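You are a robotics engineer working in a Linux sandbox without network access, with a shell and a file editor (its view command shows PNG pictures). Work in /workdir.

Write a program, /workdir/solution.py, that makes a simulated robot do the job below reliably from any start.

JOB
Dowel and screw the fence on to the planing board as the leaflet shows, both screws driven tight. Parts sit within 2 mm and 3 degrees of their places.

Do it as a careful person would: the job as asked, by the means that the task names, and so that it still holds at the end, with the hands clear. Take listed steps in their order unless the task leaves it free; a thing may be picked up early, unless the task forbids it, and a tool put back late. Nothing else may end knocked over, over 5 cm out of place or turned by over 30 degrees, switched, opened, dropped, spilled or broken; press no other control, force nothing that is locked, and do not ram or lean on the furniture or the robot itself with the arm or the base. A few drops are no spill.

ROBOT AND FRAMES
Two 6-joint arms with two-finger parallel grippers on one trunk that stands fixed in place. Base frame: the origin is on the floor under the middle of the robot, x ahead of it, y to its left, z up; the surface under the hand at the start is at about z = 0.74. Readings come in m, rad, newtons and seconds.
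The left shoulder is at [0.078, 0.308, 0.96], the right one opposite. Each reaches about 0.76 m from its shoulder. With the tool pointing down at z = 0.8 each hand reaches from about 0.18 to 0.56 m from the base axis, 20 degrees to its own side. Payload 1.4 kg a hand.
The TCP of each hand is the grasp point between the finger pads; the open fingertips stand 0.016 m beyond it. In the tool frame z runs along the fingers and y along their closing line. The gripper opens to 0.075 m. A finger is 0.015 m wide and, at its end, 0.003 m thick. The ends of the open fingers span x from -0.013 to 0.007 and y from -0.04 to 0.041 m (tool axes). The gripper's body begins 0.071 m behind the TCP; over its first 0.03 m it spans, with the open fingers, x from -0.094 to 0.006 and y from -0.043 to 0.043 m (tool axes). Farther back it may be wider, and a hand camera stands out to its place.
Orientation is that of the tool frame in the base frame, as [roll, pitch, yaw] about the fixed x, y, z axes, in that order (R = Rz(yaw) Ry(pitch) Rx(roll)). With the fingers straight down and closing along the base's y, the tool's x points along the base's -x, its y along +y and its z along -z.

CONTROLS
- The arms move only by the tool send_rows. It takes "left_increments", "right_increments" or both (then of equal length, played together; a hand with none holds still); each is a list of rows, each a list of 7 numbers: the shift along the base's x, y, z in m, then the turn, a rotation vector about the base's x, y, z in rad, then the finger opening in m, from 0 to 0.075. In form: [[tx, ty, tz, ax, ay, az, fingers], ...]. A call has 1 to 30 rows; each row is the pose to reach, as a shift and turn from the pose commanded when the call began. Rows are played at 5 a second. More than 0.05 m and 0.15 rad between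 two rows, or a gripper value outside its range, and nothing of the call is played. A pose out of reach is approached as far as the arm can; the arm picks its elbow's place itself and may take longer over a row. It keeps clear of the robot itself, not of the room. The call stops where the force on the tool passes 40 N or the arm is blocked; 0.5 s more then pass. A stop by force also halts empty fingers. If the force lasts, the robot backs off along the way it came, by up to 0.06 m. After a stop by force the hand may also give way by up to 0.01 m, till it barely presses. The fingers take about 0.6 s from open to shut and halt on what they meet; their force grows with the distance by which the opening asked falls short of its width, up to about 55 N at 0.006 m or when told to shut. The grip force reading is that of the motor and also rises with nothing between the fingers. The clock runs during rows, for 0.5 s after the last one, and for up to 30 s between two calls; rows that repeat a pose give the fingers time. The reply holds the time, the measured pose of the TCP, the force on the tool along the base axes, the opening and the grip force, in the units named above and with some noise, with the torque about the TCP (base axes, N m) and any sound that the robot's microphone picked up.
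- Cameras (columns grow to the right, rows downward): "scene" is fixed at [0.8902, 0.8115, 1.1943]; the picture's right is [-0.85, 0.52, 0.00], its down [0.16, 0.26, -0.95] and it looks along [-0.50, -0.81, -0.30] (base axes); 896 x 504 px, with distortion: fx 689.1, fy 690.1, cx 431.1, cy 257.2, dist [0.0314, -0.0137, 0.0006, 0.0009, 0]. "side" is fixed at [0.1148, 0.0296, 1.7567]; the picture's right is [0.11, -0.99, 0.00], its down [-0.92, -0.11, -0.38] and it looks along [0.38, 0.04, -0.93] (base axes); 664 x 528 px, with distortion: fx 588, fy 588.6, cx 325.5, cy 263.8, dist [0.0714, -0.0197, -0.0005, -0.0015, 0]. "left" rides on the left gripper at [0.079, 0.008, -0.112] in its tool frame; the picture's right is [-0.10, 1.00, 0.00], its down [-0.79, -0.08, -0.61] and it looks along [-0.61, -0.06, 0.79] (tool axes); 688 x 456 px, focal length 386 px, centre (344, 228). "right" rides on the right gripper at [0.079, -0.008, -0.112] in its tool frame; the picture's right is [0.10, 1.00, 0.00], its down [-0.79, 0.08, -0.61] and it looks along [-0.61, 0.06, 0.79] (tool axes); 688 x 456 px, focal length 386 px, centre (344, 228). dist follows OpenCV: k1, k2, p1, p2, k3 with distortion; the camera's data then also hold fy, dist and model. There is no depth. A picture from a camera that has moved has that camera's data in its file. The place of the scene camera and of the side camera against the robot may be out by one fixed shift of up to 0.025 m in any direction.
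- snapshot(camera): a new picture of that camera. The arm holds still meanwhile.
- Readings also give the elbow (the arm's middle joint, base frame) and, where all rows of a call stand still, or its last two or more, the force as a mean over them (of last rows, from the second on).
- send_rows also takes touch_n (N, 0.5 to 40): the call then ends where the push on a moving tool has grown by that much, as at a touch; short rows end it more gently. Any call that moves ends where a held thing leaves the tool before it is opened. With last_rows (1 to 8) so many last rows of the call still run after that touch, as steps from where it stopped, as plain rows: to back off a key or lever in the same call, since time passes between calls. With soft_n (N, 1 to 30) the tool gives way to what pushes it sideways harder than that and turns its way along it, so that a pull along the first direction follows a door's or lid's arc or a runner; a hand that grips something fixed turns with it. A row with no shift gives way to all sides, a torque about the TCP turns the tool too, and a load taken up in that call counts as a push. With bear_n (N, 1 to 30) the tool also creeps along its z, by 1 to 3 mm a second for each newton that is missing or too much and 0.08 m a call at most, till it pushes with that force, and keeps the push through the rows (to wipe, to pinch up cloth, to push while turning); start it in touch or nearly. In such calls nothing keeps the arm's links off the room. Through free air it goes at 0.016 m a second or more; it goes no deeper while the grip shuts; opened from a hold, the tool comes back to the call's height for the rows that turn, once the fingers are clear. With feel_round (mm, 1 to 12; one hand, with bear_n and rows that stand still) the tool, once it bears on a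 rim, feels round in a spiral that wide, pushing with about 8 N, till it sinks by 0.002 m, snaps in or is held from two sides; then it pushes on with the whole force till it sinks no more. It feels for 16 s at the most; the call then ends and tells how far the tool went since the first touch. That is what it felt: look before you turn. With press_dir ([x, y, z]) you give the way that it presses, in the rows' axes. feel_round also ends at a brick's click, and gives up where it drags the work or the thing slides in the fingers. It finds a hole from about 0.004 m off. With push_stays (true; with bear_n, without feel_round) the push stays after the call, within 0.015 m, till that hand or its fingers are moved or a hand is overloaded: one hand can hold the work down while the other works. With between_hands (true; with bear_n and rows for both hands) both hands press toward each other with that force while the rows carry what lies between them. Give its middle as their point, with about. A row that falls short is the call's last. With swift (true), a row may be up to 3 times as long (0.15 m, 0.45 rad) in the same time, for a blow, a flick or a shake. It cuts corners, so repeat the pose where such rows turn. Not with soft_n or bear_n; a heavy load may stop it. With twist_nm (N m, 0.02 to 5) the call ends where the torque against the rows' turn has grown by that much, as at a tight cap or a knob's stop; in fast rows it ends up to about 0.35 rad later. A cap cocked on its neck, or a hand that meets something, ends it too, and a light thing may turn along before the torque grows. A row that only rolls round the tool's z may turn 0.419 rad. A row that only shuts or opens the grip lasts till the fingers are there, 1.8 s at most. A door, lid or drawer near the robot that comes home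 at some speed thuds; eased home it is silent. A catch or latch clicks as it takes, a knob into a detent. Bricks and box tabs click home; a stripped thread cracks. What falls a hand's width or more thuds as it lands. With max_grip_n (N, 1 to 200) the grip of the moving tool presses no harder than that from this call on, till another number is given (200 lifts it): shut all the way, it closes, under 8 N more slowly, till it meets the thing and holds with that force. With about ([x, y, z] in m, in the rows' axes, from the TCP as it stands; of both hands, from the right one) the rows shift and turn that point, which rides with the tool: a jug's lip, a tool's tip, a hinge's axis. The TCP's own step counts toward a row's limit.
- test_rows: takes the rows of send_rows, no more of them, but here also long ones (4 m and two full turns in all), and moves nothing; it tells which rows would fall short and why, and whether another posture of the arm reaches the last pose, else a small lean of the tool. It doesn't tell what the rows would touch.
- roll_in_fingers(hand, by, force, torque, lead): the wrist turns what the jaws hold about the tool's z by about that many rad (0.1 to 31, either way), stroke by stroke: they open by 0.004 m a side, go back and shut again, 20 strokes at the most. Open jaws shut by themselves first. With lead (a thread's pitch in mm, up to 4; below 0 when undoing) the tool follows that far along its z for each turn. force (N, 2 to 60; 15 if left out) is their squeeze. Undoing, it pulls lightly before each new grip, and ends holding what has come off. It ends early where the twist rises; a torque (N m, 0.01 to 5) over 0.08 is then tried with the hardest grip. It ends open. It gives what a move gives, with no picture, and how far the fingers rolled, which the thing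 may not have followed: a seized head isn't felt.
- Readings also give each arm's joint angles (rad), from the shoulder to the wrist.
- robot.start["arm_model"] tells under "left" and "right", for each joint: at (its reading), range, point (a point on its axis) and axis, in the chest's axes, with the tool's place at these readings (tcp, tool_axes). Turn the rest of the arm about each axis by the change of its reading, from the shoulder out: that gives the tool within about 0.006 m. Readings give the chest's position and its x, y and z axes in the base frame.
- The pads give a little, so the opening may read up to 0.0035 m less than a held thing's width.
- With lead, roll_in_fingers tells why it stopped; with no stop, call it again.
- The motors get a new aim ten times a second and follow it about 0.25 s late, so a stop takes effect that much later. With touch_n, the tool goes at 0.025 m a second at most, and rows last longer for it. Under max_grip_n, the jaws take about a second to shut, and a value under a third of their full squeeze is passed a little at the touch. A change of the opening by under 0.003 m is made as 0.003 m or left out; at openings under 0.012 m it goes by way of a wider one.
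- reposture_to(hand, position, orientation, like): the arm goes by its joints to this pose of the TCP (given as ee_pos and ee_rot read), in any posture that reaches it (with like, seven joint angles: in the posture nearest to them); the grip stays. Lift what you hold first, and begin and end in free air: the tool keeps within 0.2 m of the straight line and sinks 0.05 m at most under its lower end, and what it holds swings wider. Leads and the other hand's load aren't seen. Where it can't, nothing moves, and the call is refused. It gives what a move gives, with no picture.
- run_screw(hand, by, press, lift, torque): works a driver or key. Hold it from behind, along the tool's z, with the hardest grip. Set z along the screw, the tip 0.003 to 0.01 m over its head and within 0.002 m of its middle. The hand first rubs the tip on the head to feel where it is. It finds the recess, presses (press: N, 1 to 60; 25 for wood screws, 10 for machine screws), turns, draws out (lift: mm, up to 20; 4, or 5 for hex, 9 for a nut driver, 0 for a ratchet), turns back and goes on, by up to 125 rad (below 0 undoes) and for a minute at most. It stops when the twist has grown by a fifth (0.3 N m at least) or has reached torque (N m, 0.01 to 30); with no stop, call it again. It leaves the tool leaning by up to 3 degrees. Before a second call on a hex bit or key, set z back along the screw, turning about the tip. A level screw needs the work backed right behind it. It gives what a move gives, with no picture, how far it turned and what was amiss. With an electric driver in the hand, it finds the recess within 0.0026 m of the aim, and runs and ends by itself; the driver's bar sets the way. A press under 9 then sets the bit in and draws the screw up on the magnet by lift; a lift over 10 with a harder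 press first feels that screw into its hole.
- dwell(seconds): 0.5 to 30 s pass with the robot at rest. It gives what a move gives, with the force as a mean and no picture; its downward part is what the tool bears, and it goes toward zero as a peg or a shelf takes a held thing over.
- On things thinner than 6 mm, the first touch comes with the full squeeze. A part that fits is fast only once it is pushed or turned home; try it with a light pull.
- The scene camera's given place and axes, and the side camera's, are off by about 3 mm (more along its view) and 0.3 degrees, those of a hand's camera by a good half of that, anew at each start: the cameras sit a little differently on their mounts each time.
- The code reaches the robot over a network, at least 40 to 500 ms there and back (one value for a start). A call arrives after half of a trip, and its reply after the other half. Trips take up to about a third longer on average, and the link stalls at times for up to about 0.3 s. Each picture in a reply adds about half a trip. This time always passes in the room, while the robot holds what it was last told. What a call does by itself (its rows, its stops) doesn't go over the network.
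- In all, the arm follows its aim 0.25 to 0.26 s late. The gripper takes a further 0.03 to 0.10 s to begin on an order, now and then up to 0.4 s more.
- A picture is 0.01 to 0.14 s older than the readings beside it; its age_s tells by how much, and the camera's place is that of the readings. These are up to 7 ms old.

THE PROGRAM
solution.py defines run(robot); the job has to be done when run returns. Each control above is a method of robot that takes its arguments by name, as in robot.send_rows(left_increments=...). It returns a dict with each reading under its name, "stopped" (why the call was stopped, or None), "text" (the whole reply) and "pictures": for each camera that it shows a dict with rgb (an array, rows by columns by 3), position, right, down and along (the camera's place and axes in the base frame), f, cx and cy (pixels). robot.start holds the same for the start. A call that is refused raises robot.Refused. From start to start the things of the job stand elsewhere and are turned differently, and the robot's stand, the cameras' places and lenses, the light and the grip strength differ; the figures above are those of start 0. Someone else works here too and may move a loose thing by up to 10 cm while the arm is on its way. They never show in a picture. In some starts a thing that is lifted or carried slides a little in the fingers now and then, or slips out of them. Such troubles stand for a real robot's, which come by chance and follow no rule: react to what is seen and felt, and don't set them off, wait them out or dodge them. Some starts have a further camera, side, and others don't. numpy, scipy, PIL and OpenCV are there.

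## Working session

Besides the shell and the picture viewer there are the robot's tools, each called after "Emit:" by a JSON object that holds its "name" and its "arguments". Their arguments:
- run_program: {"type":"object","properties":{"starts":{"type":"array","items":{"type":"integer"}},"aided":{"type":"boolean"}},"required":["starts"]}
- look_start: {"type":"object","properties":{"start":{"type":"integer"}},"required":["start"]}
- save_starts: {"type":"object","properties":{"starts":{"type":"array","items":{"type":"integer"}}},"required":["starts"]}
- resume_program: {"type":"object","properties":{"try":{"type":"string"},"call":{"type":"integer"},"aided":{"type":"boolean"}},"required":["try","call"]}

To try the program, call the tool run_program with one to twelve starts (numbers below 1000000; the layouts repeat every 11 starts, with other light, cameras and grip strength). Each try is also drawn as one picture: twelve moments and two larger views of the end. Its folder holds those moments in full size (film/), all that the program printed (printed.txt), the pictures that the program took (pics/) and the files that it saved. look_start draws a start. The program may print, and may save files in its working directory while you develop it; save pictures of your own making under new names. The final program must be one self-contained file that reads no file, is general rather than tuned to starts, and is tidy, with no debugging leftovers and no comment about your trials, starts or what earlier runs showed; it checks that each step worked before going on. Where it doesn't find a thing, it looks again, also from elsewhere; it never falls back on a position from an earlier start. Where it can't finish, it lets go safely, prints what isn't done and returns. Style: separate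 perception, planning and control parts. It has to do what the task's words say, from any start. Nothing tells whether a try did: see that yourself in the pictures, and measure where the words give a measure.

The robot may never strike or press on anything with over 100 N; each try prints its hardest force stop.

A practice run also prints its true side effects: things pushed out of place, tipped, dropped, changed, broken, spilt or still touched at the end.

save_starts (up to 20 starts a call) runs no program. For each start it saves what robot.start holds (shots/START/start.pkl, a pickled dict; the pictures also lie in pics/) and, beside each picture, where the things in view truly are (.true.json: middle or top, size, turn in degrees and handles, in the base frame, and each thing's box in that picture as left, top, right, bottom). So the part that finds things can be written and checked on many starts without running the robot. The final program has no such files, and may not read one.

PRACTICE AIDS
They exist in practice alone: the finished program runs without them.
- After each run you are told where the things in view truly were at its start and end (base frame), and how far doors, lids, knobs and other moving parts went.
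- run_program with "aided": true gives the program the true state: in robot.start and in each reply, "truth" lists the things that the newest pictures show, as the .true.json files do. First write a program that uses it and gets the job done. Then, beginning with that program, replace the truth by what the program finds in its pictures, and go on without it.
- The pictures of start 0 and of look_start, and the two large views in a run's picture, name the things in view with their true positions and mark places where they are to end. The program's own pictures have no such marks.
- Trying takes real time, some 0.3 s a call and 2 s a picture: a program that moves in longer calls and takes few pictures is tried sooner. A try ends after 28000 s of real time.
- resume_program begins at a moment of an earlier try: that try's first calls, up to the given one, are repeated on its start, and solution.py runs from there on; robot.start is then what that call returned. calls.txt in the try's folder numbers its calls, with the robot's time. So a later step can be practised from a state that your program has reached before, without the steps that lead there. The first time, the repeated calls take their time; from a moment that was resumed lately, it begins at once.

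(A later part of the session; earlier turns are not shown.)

```bash
cd /workdir; cat src/22_things.py src/24_scene.py
```

```text
# =============================================================================
# Perception: the things of the job
# =============================================================================

# Each box has its frame's origin under its middle; a dowel's is in its middle, with x along it.
BED_SIZE = np.array([0.19, 0.26, 0.024])
BED_STEP, BED_REBATE = -0.045, 0.016
BED_TOP = TABLE + BED_SIZE[2]
FENCE_SIZE = np.array([0.14, 0.04, 0.022])
FENCE_SEAT = pose(place=(0.025, -0.085, BED_SIZE[2]))
SCREW_HOLES = np.array([(-0.020, 0, FENCE_SIZE[2]), (0.020, 0, FENCE_SIZE[2])])
DOWEL_HOLES = apply(FENCE_SEAT, [(-0.053, 0, 0), (0.053, 0, 0)])
DOWEL_RADIUS, DOWEL_LENGTH = 0.004, 0.030
DOWEL_SIZE = np.array([DOWEL_LENGTH, 2 * DOWEL_RADIUS, 2 * DOWEL_RADIUS])
DOWEL_SKIN = np.array([(x * DOWEL_LENGTH, DOWEL_RADIUS * np.cos(a), DOWEL_RADIUS * np.sin(a))
                       for x in (-0.49, 0.49) for a in np.arange(12) * np.pi / 6])
STAND_SIZE = np.array([0.12, 0.03, 0.032])
STAND_HEADS = np.array([(0.015, 0, 0.041), (0.045, 0, 0.041)])
HEAD_RADIUS, SCREW_LENGTH = 0.004, 0.036
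BLOCK_SIZE = np.array([0.19, 0.07, 0.07])
BLOCK_BIT = np.array([-0.0425, 0.0, 0.006])
DRIVER_BODY = (0.115, 0.220)


def bed_shape():
    shape = Shape()
    x, y, z = BED_SIZE * (0.5, 0.5, 1)
    shape.face((BED_STEP, -y, z), (x, y, z), UP)
    shape.face((-x, -y, BED_REBATE), (BED_STEP, y, BED_REBATE), UP, skip=[(1, 0, 0)])
    for sign in (-1, 1):
        shape.edge((sign * x, -y, 0), (sign * x, y, 0), (sign, 0, 0), -UP, 0.01)
        shape.edge((-x, sign * y, 0), (x, sign * y, 0), (0, sign, 0), -UP, 0.01)
    for centre in DOWEL_HOLES:
        shape.hole(centre, DOWEL_RADIUS)
    for centre in apply(FENCE_SEAT, SCREW_HOLES * (1, 1, 0)):
        shape.hole(centre, 0.00135, 6)
    return shape


def corners(frame, size):
    return apply(frame, np.array(list(itertools.product((-0.5, 0.5), (-0.5, 0.5), (0, 1)))) * size)


def flattened(frame, height=TABLE):
    return flat_pose(*frame[:2, 3], yaw_of(frame), height)


def share_of(view, mask, points):
    """How much of the points that the view shows lies on the mask; None if it shows too few."""
    pixels = view.project(points)
    shown = view.shows(pixels)
    return float(sample(mask.astype(np.float32), pixels[shown]).mean()) if shown.mean() > 0.3 else None


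class Box:
    """A box-like thing, and how to find it in views."""

    def __init__(self, name, size, shape, colour, least):
        self.name, self.size, self.shape, self.colour, self.least = name, size, shape, colour, least

    def top(self, frame):
        grid = np.mgrid[-0.4:0.4:9j, -0.3:0.3:3j, 1:1:1j].reshape(3, -1).T
        return apply(frame, grid * self.size)

    def plausible(self, view, frame):
        return (share_of(view, getattr(view, self.colour), self.top(frame)) or 0) > 0.45

    def spot(self, view, frame, shift=0.003, turn=2 * DEG, doubt=1.0, covered=None):
        """Its fit near a pose, or None."""
        fit = locate(view, self.shape, frame, lying(view, frame, shift, turn, doubt), view.timber, covered)
        return fit if fit.share > self.least and fit.matched > 35 and self.plausible(view, fit.world) else None

    def guesses(self, views):
        found = search_box(views, lambda view: 1.0 * view.wood - view.bare, self.size, 3)
        return [frame @ pose(rot_z(turn)) for frame in found for turn in (0, np.pi)]

    def search(self, views, doubt=2.0):
        """Its best fit anywhere, or None."""
        fits = []
        for frame in self.guesses(views):
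            shown = [view for view in views if self.plausible(view, frame)]
            shown.sort(key=lambda view: -self._sight(view, frame))
            fits += [self.spot(view, frame, 0.006, 4 * DEG, doubt) for view in shown[:2]]
        return max(filter(None, fits), key=lambda fit: fit.score, default=None)

    def _sight(self, view, frame):
        ray = frame[:3, 3] - view.camera[:3, 3]
        return view.shows(view.project(apply(frame, self.shape.points))).mean() ** 2 * -ray[2] / norm(ray) ** 1.5


class Fence(Box):
    def guesses(self, views):
        return [frame for height in (TABLE, BED_TOP) for frame in search_box(views, self._votes, self.size, 2, height)]

    @staticmethod
    def _votes(view):
        return 1.0 * view.walnut - (view.bare | (view.wood & (view.light > 0.3)))


class Stand(Box):
    """The screws' stand. Other parts have its size, so it is known by the heads that it still holds."""

    def plausible(self, view, frame):
        return super().plausible(view, frame) and any(find_head(view, head) is not None for head in apply(frame, STAND_HEADS))

    def guesses(self, views):
        found = search_box(views, lambda view: 1.0 * (view.timber | view.steel) - view.bare, self.size, 40)
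        return [frame @ pose(rot_z(turn)) for frame in found for turn in (0, np.pi)]


class Block(Box):
    """The tool block, known by the electric driver's green body above it."""

    def guesses(self, views):
        evidence = sum(Plan.warp(view, 2.0 * view.green - ~view.hidden, TABLE + height)
                       for view in views for height in (0.13, 0.16, 0.19, 0.215))
        evidence = ndimage.uniform_filter(evidence, 15)
        if evidence.max() < 1.5:
            return []
        place = Plan.places(np.unravel_index(np.argmax(evidence), evidence.shape))
        frames = [flat_pose(*place, yaw) @ pose(place=-BLOCK_BIT * (1, 1, 0)) for yaw in np.arange(0, 360, 6) * DEG]
        tops = sum(Plan.warp(view, view.wood * 1.0 - 2 * view.bench, TABLE + self.size[2]) for view in views)
        return [max(frames, key=lambda frame: tops[Plan.footprint(frame, self.size)].sum())]


BED = Box("bed", BED_SIZE, bed_shape(), "wood", 0.8)
FENCE = Fence("fence", FENCE_SIZE, Shape.box(FENCE_SIZE, [(x, 0.004) for x in SCREW_HOLES[:, 0]]), "walnut", 0.55)
STAND = Stand("stand", STAND_SIZE, Shape.box(STAND_SIZE, [(-0.045, 0.004), (-0.015, 0.004)]), "timber", 0.55)
BLOCK = Block("block", BLOCK_SIZE, Shape.box(BLOCK_SIZE, pitch=0.006), "timber", 0.5)


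def find_fingertips(views):
    """The pixel of the shut fingers' apex; they are what stays dark from view to view."""
    left, top = np.round(views[0].project_held(FINGERTIP)).astype(int) - (25, 18)
    patch = np.max([view.rgb[top:top + 50, left:left + 50, 0] for view in views], 0)
    dark, light = np.percentile(patch[40:], 10), np.median(patch[:6])
    cover = np.clip((light - patch) / (light - dark + 1e-6), 0, 1)
    solid = cover > 0.6
    rows = np.flatnonzero(solid.sum(1) >= 3)
    if light < 1.6 * dark or not len(rows) or not 6 < rows[0] < 32 or solid[rows[0] + 3].sum() > 18:
        return None
    return np.array([left + np.nonzero(solid[rows[0] + 1:rows[0] + 5])[1].mean(), top + rows[0] - 0.5])


def find_head(view, near, within=0.007):
    """The middle of a screw's head near a point and at its height, or None."""
    cell = 0.0005
    span = int((within + 2 * HEAD_RADIUS) / cell)
    grid = np.stack(np.mgrid[-span:span + 1, -span:span + 1], -1) * cell
    pixels = view.project(near + np.pad(grid, ((0, 0), (0, 0), (0, 1))))
    if view.shows(pixels[span - 10:span + 11, span - 10:span + 11]).mean() < 0.9:
        return None
    radius = np.linalg.norm(grid, axis=-1)
    disc, ring = radius < HEAD_RADIUS, (radius > 1.3 * HEAD_RADIUS) & (radius < 1.9 * HEAD_RADIUS)
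    score = cv2.filter2D(sample(view.steel.astype(np.float32), pixels), -1, disc / disc.sum() - ring / ring.sum())
    score[radius > within] = 0
    if score.max() < 0.4:
        return None
    best = score > 0.9 * score.max()
    return near + np.r_[grid[best].mean(0), 0]


def fit_dowel(view, frame, shift, turn, on_bench):
    """The fit of a dowel that lies near a pose."""
    shape = Shape.rod(apply(inverse(frame), view.camera[:3, 3]), DOWEL_RADIUS, DOWEL_LENGTH)
    masks = (~view.bench, ~view.timber) if on_bench else (~view.gripper, None)
    return fit_shape(view, shape, inverse(view.tool) @ frame, lying(view, frame, shift, turn, 0.05), *masks, reaches=(4, 3, 2, 2))


def dowels_on_bench(view):
    """Fits of the small wooden things on the bench that have a dowel's size."""
    height = TABLE + DOWEL_RADIUS
    count, labels, stats, _ = cv2.connectedComponentsWithStats(view.timber.astype(np.uint8))
    fits = []
    for label in range(1, count):
        if not 40 < stats[label, cv2.CC_STAT_AREA] < 6000:
            continue
        blob = labels == label
        around = grow(blob, 5) & ~grow(blob, 2)
        pixels = np.argwhere(blob)[:, ::-1].astype(float)
        if view.bench[around].mean() < 0.6 or not view.shows(pixels).all():
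            continue
        points = view.on_level(pixels, height)
        if np.ptp(points, axis=0).max() > 0.07:
            continue
        middle = points.mean(0)
        for axis in np.linalg.svd(points - middle, full_matrices=False)[2][:2]:
            fit = fit_dowel(view, flat_pose(*middle[:2], np.arctan2(axis[1], axis[0]), height), 0.003, 15 * DEG, True)
            outline = view.outline(view.project(apply(fit.world, DOWEL_SKIN)))
            fit.overlap = (outline & blob).sum() / (outline | blob).sum()
            if fit.overlap > 0.62 and fit.share > 0.5:
                fits.append(fit)
                break
    return fits


def dowel_on_bed(view, bed, taken):
    """The fit of a dowel that lies on the bed, or None. Wood on wood shows only by its shading."""
    cell = 0.001
    half = (BED_SIZE[:2] / 2 / cell).astype(int)
    grid = np.stack(np.mgrid[-half[0]:half[0] + 1, -half[1]:half[1] + 1], -1) * cell
    level = np.where(grid[..., :1] < BED_STEP, BED_REBATE, BED_SIZE[2]) + DOWEL_RADIUS
    pixels = view.project(apply(bed, np.concatenate([grid, level], -1)))
    usable = view.shows(pixels) & (sample(view.timber.astype(np.float32), pixels) > 0.5)
    for hole in taken:
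        usable &= np.linalg.norm(grid - hole[:2], axis=-1) > 0.014
    flat = sample(view.rgb, pixels)
    flat[~usable] = np.median(flat[usable], 0) if usable.any() else 0
    flat = flat.astype(np.uint8)
    odd = np.abs(np.log((flat + 4.0) / (cv2.medianBlur(flat, 25) + 4.0))).mean(-1)
    odd = (np.minimum(odd, 0.2) * usable).astype(np.float32)
    near = np.stack(np.mgrid[-26:27, -26:27], -1) * cell
    yaws, scores = np.arange(0, 180, 10) * DEG, []
    for yaw in yaws:
        along, across = np.abs(near @ rot_z(yaw)[:2, :2]).transpose(2, 0, 1)
        inner = (along < 0.015) & (across < 0.004)
        ends, sides = (along > 0.018) & (along < 0.026) & (across < 0.004), (along < 0.015) & (np.abs(across - 0.01) < 0.003)
        scores.append(cv2.filter2D(odd, -1, inner / inner.sum() - 0.7 * ends / ends.sum() - 0.7 * sides / sides.sum()))
    best, turn = np.max(scores, 0), np.argmax(scores, 0)
    peaks = np.argwhere((best == ndimage.maximum_filter(best, 15)) & (best > 0.03))
    fits = []
    for peak in sorted(map(tuple, peaks), key=lambda peak: -best[peak])[:3]:
        guess = bed @ flat_pose(*grid[peak], yaws[turn[peak]], level[peak][0])
        fits += [fit_dowel(view, guess @ pose(place=(x, y, 0)), 0.002, 6 * DEG, False)
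                 for x in (-0.002, 0.002) for y in (-0.0015, 0, 0.0015)]
    return max((fit for fit in fits if fit.share > 0.6 and fit.matched > 20), key=lambda fit: fit.score, default=None)


def held_dowel(view, expected):
    """A dowel's pose in the tool frame, seen end on between the fingers and over the bench; None if it sits askew."""
    rear = apply(expected, (-DOWEL_LENGTH / 2 + 0.0007, 0, 0))
    cell, span = 0.0001, 130
    way = np.cross(expected[:3, 0], (0, 1, 0))
    along, across = np.mgrid[-span:span + 1, -15:16] * cell
    pixels = view.project_held(rear + along[..., None] * way + across[..., None] * np.array([0, 1, 0]))
    redness = sample(view.red, pixels).mean(1)
    labels, count = ndimage.label(redness > 0.17)
    if not count:
        return None
    run = np.flatnonzero(labels == np.argmax(np.bincount(labels)[1:]) + 1)
    extent, middle = len(run) * cell, (run.mean() - span) * cell
    print("held", round(extent * 1000, 2), round(middle * 1000, 2))
    if not 0.007 < extent < 0.0095 or run[0] == 0 or run[-1] == 2 * span:
        return None
    return shifted(expected, middle * way)


class Scene:
    """What is known of the bench: where the things are, and how high the rest stands."""

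    LEVELS = (0.036, 0.024, 0.012, 0.0)
    UNSEEN = 0.048

    def __init__(self, calibration):
        self.calibration = calibration
        self.frames = {}
        self.dowels = []
        self.filled = []
        self.driver_home = True
        self.clutter = np.full(Plan.SHAPE, self.UNSEEN, np.float32)

    def __getitem__(self, box):
        return self.frames.get(box.name)

    def place(self, box, frame):
        """Notes where a box lies; it is no longer part of the clutter."""
        on_bed = box is FENCE and self.over_bed(frame[:3, 3])
        self.frames[box.name] = flattened(frame, BED_TOP if on_bed else TABLE)
        self.clutter[Plan.footprint(frame, box.size + 0.014)] = 0

    def over_bed(self, point):
        return self[BED] is not None and bool(np.all(np.abs(apply(inverse(self[BED]), point)[:2]) < BED_SIZE[:2] / 2))

    def carve(self, view):
        """Where the bench shows, nothing stands in the line of sight."""
        bare = ~grow(~view.bare, 1)
        for level in self.LEVELS:
            seen = Plan.warp(view, bare, TABLE + level) > 0.5
            self.clutter[seen] = np.minimum(self.clutter[seen], level)

    def calibrate(self, view):
        """Fits the bed in a view, if it shows well, and improves the calibration by it."""
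        doubt = (8, 4, 3)[min(2, self.calibration.count(view.side))]
        fit = None
        if self[BED] is not None:
            if view.shows(view.project(apply(self[BED], BED.shape.points))).mean() < 0.3:
                return
            fit = BED.spot(view, self[BED], 0.001, 0.2 * DEG, doubt)
        fit = fit or BED.search([view], doubt)
        if fit and fit.share > 0.87:
            self.frames[BED.name] = self.calibration.add_bed(view, fit)

    def take_stock(self, views, boxes):
        """Looks for these boxes and for the loose dowels in the views of a survey."""
        for view in views:
            view.update()
            self.carve(view)
        for box in boxes:
            fit = box.search(views)
            if fit:
                self.place(box, fit.world)
        if self[BED] is not None:
            self.place(BED, self[BED])
            self.dowels = self._loose_dowels(views)

    def _loose_dowels(self, views):
        sightings = [(view, fit) for view in views for fit in dowels_on_bench(view)]
        sightings.sort(key=lambda pair: norm(pair[1].world[:3, 3] - pair[0].camera[:3, 3]) / pair[1].overlap ** 2)
        found = []
        for view, fit in sightings:
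            frame = flattened(fit.world, TABLE + DOWEL_RADIUS)
            core = apply(frame, np.outer((-0.006, 0, 0.006), (1, 0, 0)))
            later = views[views.index(view) + 1:]
            gone = any((share_of(other, ~grow(~other.bench, 6), core) or 0) > 0.9 for other in later)
            if not gone and self._could_be_dowel(frame) and all(gap(frame, other)[0] > 0.015 for other in found):
                found.append(frame)
        return found

    def _could_be_dowel(self, frame):
        place = frame[:3, 3]
        return place[0] < 0.8 and not self.over_bed(place) and self.clutter[self._cell(place)] < self.UNSEEN

    @staticmethod
    def _cell(point):
        return tuple(np.clip(np.round(Plan.cells(point)).astype(int), 0, np.array(Plan.SHAPE) - 1))

    def heights(self, without=None):
        """How high things stand over the bench, with some margin round them. One thing may be left out."""
        heights = cv2.morphologyEx(self.clutter, cv2.MORPH_OPEN, np.ones((5, 5), np.uint8))

        def stamp(frame, size, top):
            covered = Plan.footprint(frame, np.array([*size[:2], 0]))
            heights[covered] = np.maximum(heights[covered], top)

        for frame in self.dowels:
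            if frame is not without:
                stamp(frame, DOWEL_SIZE, frame[2, 3] + DOWEL_RADIUS - TABLE)
        if self[BED] is not None:
            stamp(self[BED], BED_SIZE, BED_REBATE)
            stamp(self[BED] @ pose(place=((BED_SIZE[0] / 2 + BED_STEP) / 2, 0, 0)),
                  (BED_SIZE[0] / 2 - BED_STEP, BED_SIZE[1]), BED_SIZE[2])
            for hole in self.filled:
                stamp(self[BED] @ pose(place=DOWEL_HOLES[hole]), (0.008, 0.008), BED_SIZE[2] + DOWEL_LENGTH / 2)
        for box, extra in ((FENCE, 0), (STAND, 0.009), (BLOCK, 0)):
            if self[box] is not None and box is not without:
                stamp(self[box], box.size, self[box][2, 3] - TABLE + box.size[2] + extra)
        if self[BLOCK] is None:
            stamp(flat_pose(0.7, -0.35, 0), (0.4, 0.45), 0.24)
        else:
            stamp(self[BLOCK] @ pose(place=-BLOCK_BIT), (0.055, 0.055), 0.205)
            if self.driver_home and without is not BLOCK:
                stamp(self[BLOCK] @ pose(place=BLOCK_BIT), (0.07, 0.085), 0.235)
        return cv2.dilate(heights, cv2.getStructuringElement(cv2.MORPH_ELLIPSE, (5, 5)))
```

```bash
cd /workdir; cat src/30_plan.py src/40_hand.py; cat dev/harness.py dev/build.py dev/log.py dev/off.py
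```

```text
# =============================================================================
# Planning: room for the hands, routes, viewpoints and grips
# =============================================================================

@functools.lru_cache(maxsize=None)
def hand_points(opening):
    """Points on the hand's skin in the tool frame; all but the fingers' carry a margin."""
    points = []
    for z in (0.016, 0.012, 0.007, 0.0, -0.008, -0.016, -0.025, -0.034, -0.043, -0.052):
        thick, far = (np.interp(-z, -FINGER[:, 0], FINGER[:, k]) for k in (1, 2))
        points += [(x, sign * (opening / 2 + y), z)
                   for x in (FINGER_NEAR, (FINGER_NEAR + far) / 2, far) for y in (0, thick) for sign in (-1, 1)]
    wide = max(0.052, opening / 2 + 0.03)
    points += itertools.product(np.linspace(-0.096, 0.01, 5), np.linspace(-wide, wide, 7), (PALM, -0.104))
    ball = unit([way for way in itertools.product((-1, 0, 1), repeat=3) if any(way)])
    points += list(CAMERA + 0.022 * ball) + [(x, 0, -0.1) for x in (0.03, 0.05)]
    return np.array(points)


class Space:
    """Tells how clear of the things on the bench, and of the other arm, a hand and what it holds would be."""

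    def __init__(self, hand, other, heights):
        self.hand, self.calibration = hand, hand.calibration
        self.heights = heights
        self.wide = cv2.dilate(heights, cv2.getStructuringElement(cv2.MORPH_ELLIPSE, (37, 37)))
        self.others = self._balls(other, other.tool, other.asked, other.cargo)

    @staticmethod
    def _above(heights, points):
        cells = np.clip(np.round(Plan.cells(points)).astype(int), 0, np.array(Plan.SHAPE) - 1)
        return float(np.min(points[:, 2] - TABLE - heights[cells[:, 0], cells[:, 1]]))

    def _balls(self, hand, tool, opening, cargo):
        """Centres and radii that cover an arm; the first seven cover it from the elbow to the palm."""
        _, joints, _ = hand.arm.chain(hand.arm.joints(self.calibration.nominal(hand.side, tool)))
        limb = np.r_[np.linspace(joints[2], joints[3], 5), joints[4:5], apply(tool, [(-0.044, 0, -0.125)])]
        parts = np.r_[[(-0.044, 0, -0.075), (-0.012, 0, -0.03), (0, 0, 0.005), CAMERA], cargo[::4]]
        radii = np.r_[[0.05] * 7, 0.07, 0.03 + opening / 2, 0.015 + opening / 2, 0.025, np.full(len(cargo[::4]), 0.02)]
        return np.r_[limb, apply(tool, parts)], radii

    def clearance(self, tool, opening, cargo=np.zeros((0, 3))):
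        centres, radii = self._balls(self.hand, tool, opening, cargo)
        apart = np.linalg.norm(centres[:, None] - self.others[0], axis=-1) - radii[:, None] - self.others[1]
        skin = apply(tool, np.r_[hand_points(round(opening, 3)), cargo])
        return min(self._above(self.heights, skin), self._above(self.wide, centres[:7]) - 0.05, float(apart.min()))

    def room(self, tool):
        return self.calibration.room(self.hand.side, tool)

    def allows(self, tool, opening, room=0.004, hover=HOVER):
        """Whether the hand can come straight down to a pose at which it touches something."""
        return (min(self.room(tool), self.room(raised(tool, hover))) > room
                and min(self.clearance(raised(tool, height), opening) for height in (0, hover)) > -0.0015)

    def route(self, goal, opening):
        """A dense path to the goal, straight in the joints where that is clear and by detours where not; or None."""
        hand, arm = self.hand, self.hand.arm
        base = self.calibration.base(hand.side)
        opening = max(opening, hand.opening)

        def joints(tool):
            return np.clip(arm.joints(inverse(base) @ tool), arm.low + 0.04, arm.high - 0.04)

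        ends = (hand.tool, goal)
        first, last = (arm.joints(inverse(base) @ tool) for tool in ends)
        spare = [self.clearance(tool, opening, hand.cargo) for tool in ends]
        random = np.random.default_rng(0)
        ways = [[first, last]]
        for lifts in itertools.product((0, 0.03, 0.07), repeat=2):
            inner = [joints(raised(tool, lift)) for tool, lift in zip(ends, lifts)]
            ways.append([first, *inner, last])
            for _ in range(25):
                via = np.clip((inner[0] + inner[1]) / 2 + random.normal(0, 0.35, 6), arm.low + 0.1, arm.high - 0.1)
                via[2] = max(via[2], 0.5)
                ways.append([first, inner[0], via, inner[1], last])
        weights = np.array([3, 3, 2, 1, 1, 0.5])
        ways.sort(key=lambda way: np.linalg.norm(np.diff(way, axis=0) * weights, axis=1).sum())
        for way in ways:
            path = [base @ arm.forward(q) for a, b in zip(way, way[1:])
                    for q in np.linspace(a, b, 2 + int(norm((b - a) * weights) / 0.1))[1:]]
            if all(self.clearance(tool, opening, hand.cargo) > self._needed(tool, ends, spare) for tool in path):
                return path[:-1] + [goal]
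        return None

    @staticmethod
    def _needed(tool, ends, spare):
        """The clearance wanted on the way; near its ends, no more than they have."""
        return min(0.022, *(own - 0.002 + 0.25 * max(0, gap(tool, end)[0] - 0.01) for end, own in zip(ends, spare)))

    def bearing(self, point):
        """The direction from the arm's base to a point."""
        way = point - self.hand.arm.base
        return np.arctan2(way[1], way[0])

    def viewpoint(self, eye, points, distance, yaw, tilt, spots=((0, -0.33), (-0.5, -0.1), (0.5, -0.1))):
        """A pose from which the camera sees the points, with about that yaw and tilt; or None. Eye is a view of its own."""
        middle, options = np.mean(points, 0), []
        for turn, lean, spot, farther in itertools.product(np.arange(-120, 121, 15) * DEG, np.arange(-35, 56, 10) * DEG,
                                                           spots, (1, 1.2, 1.5, 0.85)):
            rotation = aim(self.bearing(middle) + turn, lean)
            sight = eye.mount[:3, 3] + distance * farther * eye.mount[:3, :3] @ unit((*spot, 1))
            cost = abs(wrap(self.bearing(middle) + turn - yaw)) + 2 * abs(lean - tilt) + 1.5 * abs(farther - 1)
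            options.append((cost, pose(rotation, middle - rotation @ sight)))
        best = (np.inf, None)
        for cost, tool in sorted(options, key=lambda option: option[0]):
            if cost >= best[0]:
                break
            if self.room(tool) > 0.008 and self.clearance(tool, 0) > 0.02:
                hidden = 1 - eye.shows(eye.project_held(apply(inverse(tool), points)), border=15).mean()
                best = min(best, (cost + 4 * hidden, tool), key=lambda option: option[0])
        return best[1]


def pinch(rotation, point):
    """The tool's pose with its lowest fingertip corner at a point."""
    return pose(rotation, point - rotation @ lowest_corner(rotation))


def lowest_corner(rotation):
    return min((np.array([x, 0, 0.0168]) for x in (FINGER_NEAR, -0.002)), key=lambda corner: (rotation @ corner)[2])


class Grip:
    """A way to take a thing: the hand, the tool's pose, how wide it opens, and the opening's range when it holds."""

    def __init__(self, space, tool, opening, holding, cost=0.0):
        self.space, self.hand, self.tool = space, space.hand, tool
        self.opening, self.holding, self.cost = opening, holding, cost

    def feasible(self):
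        return self.space.allows(self.tool, self.opening, 0.002)

    def rated(self):
        """Its cost, which rises toward the edge of the workspace."""
        return self.cost + 0.03 / (0.004 + max(0.0, self.space.room(self.tool)))


def ranked(grips):
    return (grip for grip in sorted(grips, key=Grip.rated) if grip.feasible())


def dowel_grips(spaces, dowel):
    """Grips that carry a dowel as it lies: across it, or by its ends."""
    ground = dowel[:3, 3] - UP * DOWEL_RADIUS
    grips = []
    for space, quarter, tilt in itertools.product(spaces, range(4), (-25, 0, 15, 30, 40, 45, 49, 52, 54)):
        endwise = quarter % 2
        for skew in (0,) if endwise else (0, -10, 10, -20, 20, -30, 30):
            rotation = aim(yaw_of(dowel) + (90 * quarter + skew) * DEG, tilt * DEG)
            sizes = (0.046, (0.026, 0.033)) if endwise else (0.026, (0.004, 0.016))
            cost = 1.5 * endwise + abs(skew) / 12 + abs(tilt - 25) / 25
            grips.append(Grip(space, pinch(rotation, ground), *sizes, cost))
    return ranked(grips)


def upright_grips(space, dowel):
    """Grips that hold a dowel by its rear half, so that the camera sees it end on and the wrist can set it upright."""
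    ground = dowel[:3, 3] - UP * DOWEL_RADIUS
    return ranked(Grip(space, pinch(aim(yaw_of(dowel) + half, tilt * DEG), ground), 0.024, (0.004, 0.0095), abs(tilt - 58))
                  for half in (0, np.pi) for tilt in (58, 56))


def fence_grips(spaces, fence, offsets, tilts):
    """Grips across the fence, at these distances from its middle toward the hand."""
    grips = []
    for space, half, offset, tilt in itertools.product(spaces, (0, np.pi), offsets, tilts):
        rotation = aim(yaw_of(fence) + half, tilt * DEG)
        point = apply(fence @ pose(rot_z(half)), (-offset, 0, 0.005))
        grips.append(Grip(space, pinch(rotation, point), 0.058, (0.035, 0.043), 40 * abs(offset) + abs(tilt - 20) / 20))
    return ranked(grips)


def staging(grips, thing, places, onward):
    """The first grip that can put a thing at one of the places, from which there is a way onward; and that place."""
    places = [place for place in places if onward(place)]
    for grip in grips:
        for place in places:
            for turned in (place, place @ pose(rot_z(np.pi))):
                if grip.space.allows(turned @ inverse(thing) @ grip.tool, grip.opening, 0.012):
                    return grip, turned
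    return None, None


# =============================================================================
# Control: one arm
# =============================================================================

class Link:
    """The robot's calls, with the latest readings kept."""

    def __init__(self, robot):
        self.robot = robot
        self.readings = dict(robot.start)

    def call(self, name, **arguments):
        try:
            reply = getattr(self.robot, name)(**arguments)
        except self.robot.Refused as refusal:
            raise Trouble(f"the robot refused a call: {refusal}") from refusal
        self.readings.update(reply)
        return reply


class Hand:
    """Moves one tool. Goals are true poses in the base frame; the calibration turns them into readings."""

    STIFFNESS = np.array([80.0, 80.0, 80.0, 10.0, 10.0, 10.0])
    TRIM = np.array([0.02, 0.03, 0.03, 0.05, 0.05, 0.05])

    def __init__(self, link, side, kinematics, calibration):
        self.link, self.side, self.arm, self.calibration = link, side, kinematics, calibration
        self.command = self.read
        self.joints = self.arm.joints(self.read)
        self.asked = min(self.opening, 0.075)
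        self.slack, self.trim = np.zeros(6), np.zeros(6)
        self.weight, self.push = [], []
        self.cargo = np.zeros((0, 3))
        self.heard = ""

    def _reading(self, name):
        return self.link.readings[f"{self.side}_{name}"]

    @property
    def read(self):
        return pose(Rotation.from_euler("xyz", self._reading("ee_rot")).as_matrix(), self._reading("ee_pos"))

    @property
    def opening(self):
        return self._reading("grip_width")

    @property
    def posture(self):
        return Posture(self.side, self.joints, self.slack, self.weight + self.push)

    @property
    def tool(self):
        return self.calibration.true(self.posture)

    def look(self):
        picture = self.link.call("snapshot", camera=self.side)["pictures"][self.side]
        self._track([])
        return View(picture, self.read, self.posture, self.opening, self.calibration)

    def _track(self, passed):
        """Follows each joint through its play: the link trails the motor."""
        for joints in [self.arm.joints(tool) for tool in passed + [self.read]]:
            self.slack = np.clip(self.slack - (joints - self.joints), -Calibration.PLAY, Calibration.PLAY)
            self.joints = joints

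    def play(self, commands, opening=None):
        """Sends commanded poses as rows. If they are cut short, the command is taken from the readings."""
        if opening is not None:
            self.asked = opening
        while commands:
            rows = [[*difference(command, self.command), self.asked] for command in commands[:30]]
            count = next((k for k, row in enumerate(rows) if norm(row[3:6]) > 2.4), len(rows))
            reply = self.link.call("send_rows", **{f"{self.side}_increments": np.array(rows[:count]).tolist()})
            self.heard = reply["text"]
            if reply["stopped"] or "out of reach" in reply["text"]:
                self._track([])
                self.command, self.push, self.trim = self.read, [], np.zeros(6)
                raise Trouble(f"the {self.side} arm's move was cut short ({reply['stopped'] or 'out of reach'})")
            self._track([] if self.push else commands[:count][:-3])
            self.command, commands = commands[count - 1], commands[count:]

    def _command_for(self, goal):
        """The command that holds the tool at the goal under its loads: the joints are springs."""
        loads = self.weight + self.push
        q = self.calibration.joints(self.side, goal, self.slack, loads)
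        q = q + self.trim - self.arm.load_torques(q, loads) / self.STIFFNESS
        q[2] = max(q[2], self.arm.straight)
        return self.arm.forward(np.clip(q, self.arm.low + 0.01, self.arm.high - 0.01))

    @staticmethod
    def _paced(path, step, turn):
        """Rows along a dense path, easing in and out."""
        cost = np.r_[0, np.cumsum([max(d / step, a / turn) + 1e-9 for d, a in map(gap, path, path[1:])])]
        count = int(np.ceil(cost[-1] + min(2.0, cost[-1])))
        speed = np.minimum(1, np.minimum(np.arange(count) + 0.7, np.arange(count)[::-1] + 0.3) / 2)
        marks = np.interp(np.cumsum(speed) / speed.sum() * cost[-1], cost, np.arange(len(path)))
        pieces = np.minimum(marks.astype(int), len(path) - 2)
        return [blend(path[k], path[k + 1], mark - k) for k, mark in zip(pieces, marks)]

    def follow(self, goals, opening=None, step=0.035, turn=0.125):
        """Runs through a dense path of true poses."""
        self.trim = np.zeros(6)
        self.play(self._paced([self.command] + [self._command_for(goal) for goal in goals], step, turn), opening)

    def line(self, goal, opening=None, step=0.015, hold=0):
        """Straight to the goal."""
        rows = self._paced([self.command, self._command_for(goal)], step, 0.08)
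        self.play(rows + rows[-1:] * hold, opening)

    def miss(self, goal, points):
        """How far points of the tool are from where the goal has them; height counts less."""
        return np.linalg.norm((apply(goal, points) - apply(self.tool, points)) * (1, 1, 0.3), axis=-1).max()

    def settle(self, goal, within, points=((0, 0, 0),), tries=8):
        """Goes to the goal and corrects until the readings put these points of the tool there."""
        if self.miss(goal, points) >= within:
            self.line(goal)
        for _ in range(tries):
            if self.miss(goal, points) < within and gap(self.tool, goal)[1] < 0.4 * DEG + 4 * within:
                return
            error = self.calibration.joints(self.side, goal, self.slack, self.weight) - self.joints
            if abs(error[0]) > within:
                error[0] += 0.7 * (self.slack[0] + np.sign(error[0]) * Calibration.PLAY)
            before = self.trim
            self.trim = np.clip(self.trim + 0.75 * error, -self.TRIM, self.TRIM)
            q = self.arm.joints(self.command) + self.trim - before
            q[2] = max(q[2], self.arm.straight)
            self.play(self._paced([self.command, self.arm.forward(q)], 0.015, 0.08))

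    def press(self, goal, point, forces, hold=0):
        """Pushes a point of the tool down with rising force, keeping it over the goal. Gives the height gained on the goal."""
        for force in forces:
            sunk = min(0.0, apply(self.tool, point)[2] - apply(goal, point)[2])
            self.push = [(UP * force, point)]
            self.line(raised(goal, sunk), hold=hold)
        return apply(self.tool, point)[2] - apply(goal, point)[2]

    def ease(self):
        """Takes the push off, staying where the tool is."""
        tool, self.push = self.tool, []
        self.line(tool)

    def lift(self, height, opening=None, step=0.015):
        """Straight up from where the tool is."""
        tool, self.push = self.tool, []
        self.trim = np.zeros(6)
        self.line(raised(tool, height), opening, step)

    def grip(self, opening):
        self.play([self.command] * 4, opening)
        return self.opening
import pickle,time,os,traceback
np.set_printoptions(precision=4,suppress=True,linewidth=170)
class Rec:
    def __init__(s,robot): s.r=robot; s.start=robot.start; s.Refused=robot.Refused; s.calls=[]; s.f=open('log.pkl','wb'); s.put('start',{},robot.start)
    def put(s,n,a,rep):
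        r={k:v for k,v in rep.items() if k!='pictures'}
        r['pictures']={c:{**p,'rgb':cv2.imencode('.png',p['rgb'],[cv2.IMWRITE_PNG_COMPRESSION,1])[1]} for c,p in rep.get('pictures',{}).items()}
        pickle.dump((n,a,r),s.f); s.f.flush(); s.calls.append(n)
    def __getattr__(s,n):
        def f(**a):
            rep=getattr(s.r,n)(**a); s.put(n,a,rep); return rep
        return f
def extra(rep): return [l for l in rep['text'].split('\n') if not l.startswith(('left_','right_','chest','clock','right joints','left joints'))]
def mm(v,n=1): return np.round(np.asarray(v)*1000,n)
def dg(v,n=2): return np.round(np.asarray(v)/DEG,n)
def truth(link,name,cam='side'):
    return [t for t in link.call('snapshot',camera=cam)['truth'] if t['name'].startswith(name)]
def setup(robot,state=None):
    rec=Rec(robot); link=Link(rec)
    if state is None:
        kin={s:Kinematics(robot.start['arm_model'][s],robot.start['chest position']) for s in ('left','right')}
        cal=Calibration(kin); H={s:Hand(link,s,kin[s],cal) for s in kin}; return rec,link,cal,H,{}
    S=pickle.load(open(state,'rb')); kin={}; rec.base=int(state.split('state')[-1][:-4])
    for s in S['kin']: kin[s]=Kinematics.__new__(Kinematics); kin[s].__dict__=S['kin'][s]
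    cal=Calibration(kin); cal.__dict__.update(S['cal']); link.readings={**S['readings'],**robot.start}; H={s:Hand(link,s,kin[s],cal) for s in kin}
    for s in H: H[s].__dict__.update(S['hands'][s])
    return rec,link,cal,H,S['extra']
def checkpoint(rec,link,cal,H,extra={}):
    n=len(rec.calls)-1+getattr(rec,'__dict__').get('base',0); print('CHECKPOINT',n)
    pickle.dump(dict(kin={s:k.__dict__ for s,k in cal.kinematics.items()},cal={k:v for k,v in cal.__dict__.items() if k!='kinematics'},readings={k:v for k,v in link.readings.items() if k!='pictures'},
       hands={s:{k:getattr(h,k) for k in ('command','asked','trim','loads')} for s,h in H.items()},extra=extra),open(f'state{n}.pkl','wb'))
def jmove(h,goal,opening=None):
    a,b=h.arm.joints(h.tool),h.arm.joints(goal)
    if h.room(goal)<0: print('NO ROOM',h.room(goal))
    ok=h.follow([h.arm.forward(a+(b-a)*t) for t in np.linspace(0,1,12)[1:]],opening)
    if not ok: print('CUT',extra(h.reply))
def see_bed(h,cal,first=False):
    v=h.look(); X=inverse(v.tool)@cal.mark(0)
    n=sum(s[0]==h.side for s in cal.sightings)
    C=spread(.01,3*DEG) if n==0 else spread(.004,1*DEG)
    X=align_roughly(v,BED,X,C,v.wood*1.-v.bench)
    f=fit_shape(v,BED,X,C,v.wood); e=twist_log(f.in_tool@inverse(inverse(v.tool)@cal.mark(0)))
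    print('bed',h.side,f.matched,f.expected,round(f.scatter,2),mm(e[:3]),dg(e[3:]))
    if f.share>.6: cal.add(v,0,f)
    return v,f
def calibrate(robot,link,cal,H,left=False):
    t=[t for t in robot.start['truth'] if 'bed' in t['name']][0]
    B=flat_pose(*t['centre'][:2],(t['yaw']-90)*DEG); cal.new_mark(B); pin(cal,B); c=raised(B,.024)[:3,3]
    for s,L in (('right',[(0,0,0,.33),(10,25,0,.27),(50,-10,10,.26),(105,-30,0,.22),(-30,10,0,.26)]),('left',[(-30,5,0,.33),(-60,25,0,.3),(-20,10,-15,.3)] if left else [])):
        for yaw,tilt,side,d in L:
            R=aim(yaw*DEG,tilt*DEG,side*DEG); p=c-d*R@[-.42,0,.907]-R@[.079,0,-.112]
            while H[s].room(pose(R,p))<.01: p[:2]+=unit((H[s].arm.base-p)[:2])*.01
            jmove(H[s],pose(R,p),.075); see_bed(H[s],cal)
        if left and s=='right': jmove(H[s],pose(aim(0,10*DEG),[.32,-.33,.98]))
    print('bed mark',cal.marks[0],'true',t['centre'],t['yaw'])

def tr(link,names,cam='side'):
    T=link.call('snapshot',camera=cam)['truth']
    print('  T',' | '.join(f"{t['name'][-6:]} {t.get('pivot',t['centre'])} y{t.get('yaw',t.get('now'))} t{t.get('tilt',t.get('axis'))}" for t in T if any(n in t['name'] for n in names)))
    return T
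def st(h,tag=''):
    print(tag,'tcp',mm(h.tool[:3,3]),'F',h.force,'M',np.array(h._reading('moment')),'w',mm(h.opening),h._reading('grasp_force'),extra(h.link.readings))
def viewpose(h,c,yaw,tilt,side,d,axis=(-.42,0,.907)):
    R=aim(yaw*DEG,tilt*DEG,side*DEG); p=c-d*R@axis-R@[.079,0,-.112]
    while h.room(pose(R,p))<.01: p[:2]+=unit((h.arm.base-p)[:2])*.01
    return pose(R,p)

def pin(cal,B):
    ls=least_squares; m=np.r_[B[:2,3],yaw_of(B)]
    def f(fun,x,**k): return ls(lambda x:np.r_[fun(x),(x[33:36]-m)/[.0003,.0003,.003]],x,**k)
    globals()['least_squares']=f
def lead(h): return h.arm.joints(h.command)-h.arm.joints(h.read)
TIPS=np.array([[.0065,0,.017],[-.002,0,.017]])
def pinch(R,p):
    """lowest fingertip corner at p"""
    c=TIPS[np.argmin((TIPS@R.T)[:,2])]; return pose(R,np.array(p)-R@c),c
def land(h,g,c,F=2):
    h.line(raised(g,.003)); h.settle(raised(g,.003),.0008,c); h.loads=[(UP*F,c)]; h.line(g,step=.004); print('  landed',mm(apply(h.tool,c)-apply(g,c)),h.force)
import glob,sys
src=''.join(open(f).read() for f in sorted(glob.glob('/workdir/src/*.py')))
open('/workdir/dev/sol.py','w').write(src)
if len(sys.argv)>1 and sys.argv[1]=='final': open('/workdir/solution.py','w').write(src)
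elif len(sys.argv)>1:
    open('/workdir/solution.py','w').write(src+'\n'+open('/workdir/dev/harness.py').read()+'\n'+open(sys.argv[1]).read())
import os,sys,pickle,cv2,numpy as np,glob
sys.path.insert(0,'/workdir/dev')
from mont import mont
def load(path):
    out=[];f=open(path+'/log.pkl','rb')
    while True:
        try: out.append(pickle.load(f))
        except EOFError: return out
def pic(p): return {**p,'rgb':cv2.imdecode(p['rgb'],1)}
def last(k=1): return sorted(glob.glob('/workdir/runs/*'))[-k]
if __name__=='__main__':
    path=sys.argv[1] if sys.argv[1]!='-' else last()
    L=load(path); sh=[(i,a['camera'],r['pictures'][a['camera']]) for i,(n,a,r) in enumerate(L) if n=='snapshot' and a['camera'] in os.environ.get('CAM','left right')]
    print(path,' '.join(f'{i}{c[0:2]}' for i,c,p in sh))
    sel=eval(sys.argv[2]); sh=sh[sel] if isinstance(sel,slice) else [s for s in sh if s[0] in sel]
    crop=eval(sys.argv[5]) if len(sys.argv)>5 else (0,0,999,999)
    mont([pic(p)['rgb'][crop[1]:crop[3],crop[0]:crop[2]] for i,c,p in sh],'/workdir/v/m.png',int(sys.argv[3]),float(sys.argv[4]),[f'{i}{c}' for i,c,p in sh])
import sys,pickle; sys.path.insert(0,'/workdir/dev')
from sol import *; from log import load,pic,last; from mont import mont
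import sol
np.set_printoptions(precision=4,suppress=True,linewidth=170)
def mm(v,n=1): return np.round(np.asarray(v)*1000,n)
def dg(v,n=2): return np.round(np.asarray(v)/DEG,n)
def getcal(state):
    S=pickle.load(open(state,'rb')); kin={}
    for s in S['kin']: kin[s]=Kinematics.__new__(Kinematics); kin[s].__dict__=S['kin'][s]
    cal=Calibration(kin); cal.__dict__.update(S['cal']); return cal,S
def views(run,cal,R=None,loads={}):
    R=dict(R or {}); out={}; q={}; slack={s:np.zeros(6) for s in ('left','right')}
    for i,(n,a,r) in enumerate(load(run)):
        R.update(r); rd={}
        for s in slack:
            if s+'_ee_rot' not in R: continue
            rd[s]=pose(Rotation.from_euler('xyz',R[s+'_ee_rot']).as_matrix(),R[s+'_ee_pos']); j=cal.kinematics[s].joints(rd[s]); slack[s]=np.clip(slack[s]-(j-q.get(s,j)),-cal.PLAY,cal.PLAY); q[s]=j
        if n=='snapshot' and a['camera'] in ('left','right'):
            s=a['camera']
            out[i]=(lambda p=r['pictures'][s],rd=rd[s],P=Posture(s,q[s],slack[s],loads.get(s,())),w=R[s+'_grip_width']: View(pic(p),rd,P,w,cal))
    return out
def paint(v):
    im=v.rgb.copy()*.45
    for m,c in ((v.bench,(0,90,0)),(v.wood,(130,120,0)),(v.walnut,(140,0,0)),(v.floor,(0,0,130)),(v.gripper,(60,0,60))): im[m]+=c
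    return im.clip(0,255).astype(np.uint8)
def dots(im,px,c,s=1):
    for p in np.reshape(px,(-1,2)):
        if np.all(np.abs(p)<3000): cv2.circle(im,tuple(np.round((p+.5)*s*8-4).astype(int)),8,c,-1,cv2.LINE_AA,3)
    return im
def rgb(v,s=1): return cv2.resize(v.rgb.astype(np.uint8),None,fx=s,fy=s,interpolation=cv2.INTER_CUBIC)
def show(ims,cols=2,scale=1,labels=None): mont(ims,'/workdir/v/m.png',cols,scale,labels or [str(i) for i in range(len(ims))])
import json,glob
def layout(k):
    T={}
    for f in glob.glob(f'/workdir/shots/{k}/pics/*.true.json'):
        for t in json.load(open(f))['things']:
            L=T.setdefault(t['name'],[])
            if not any(np.allclose(t['centre'],u['centre'],atol=.002) for u in L): L.append(t)
    return T
```

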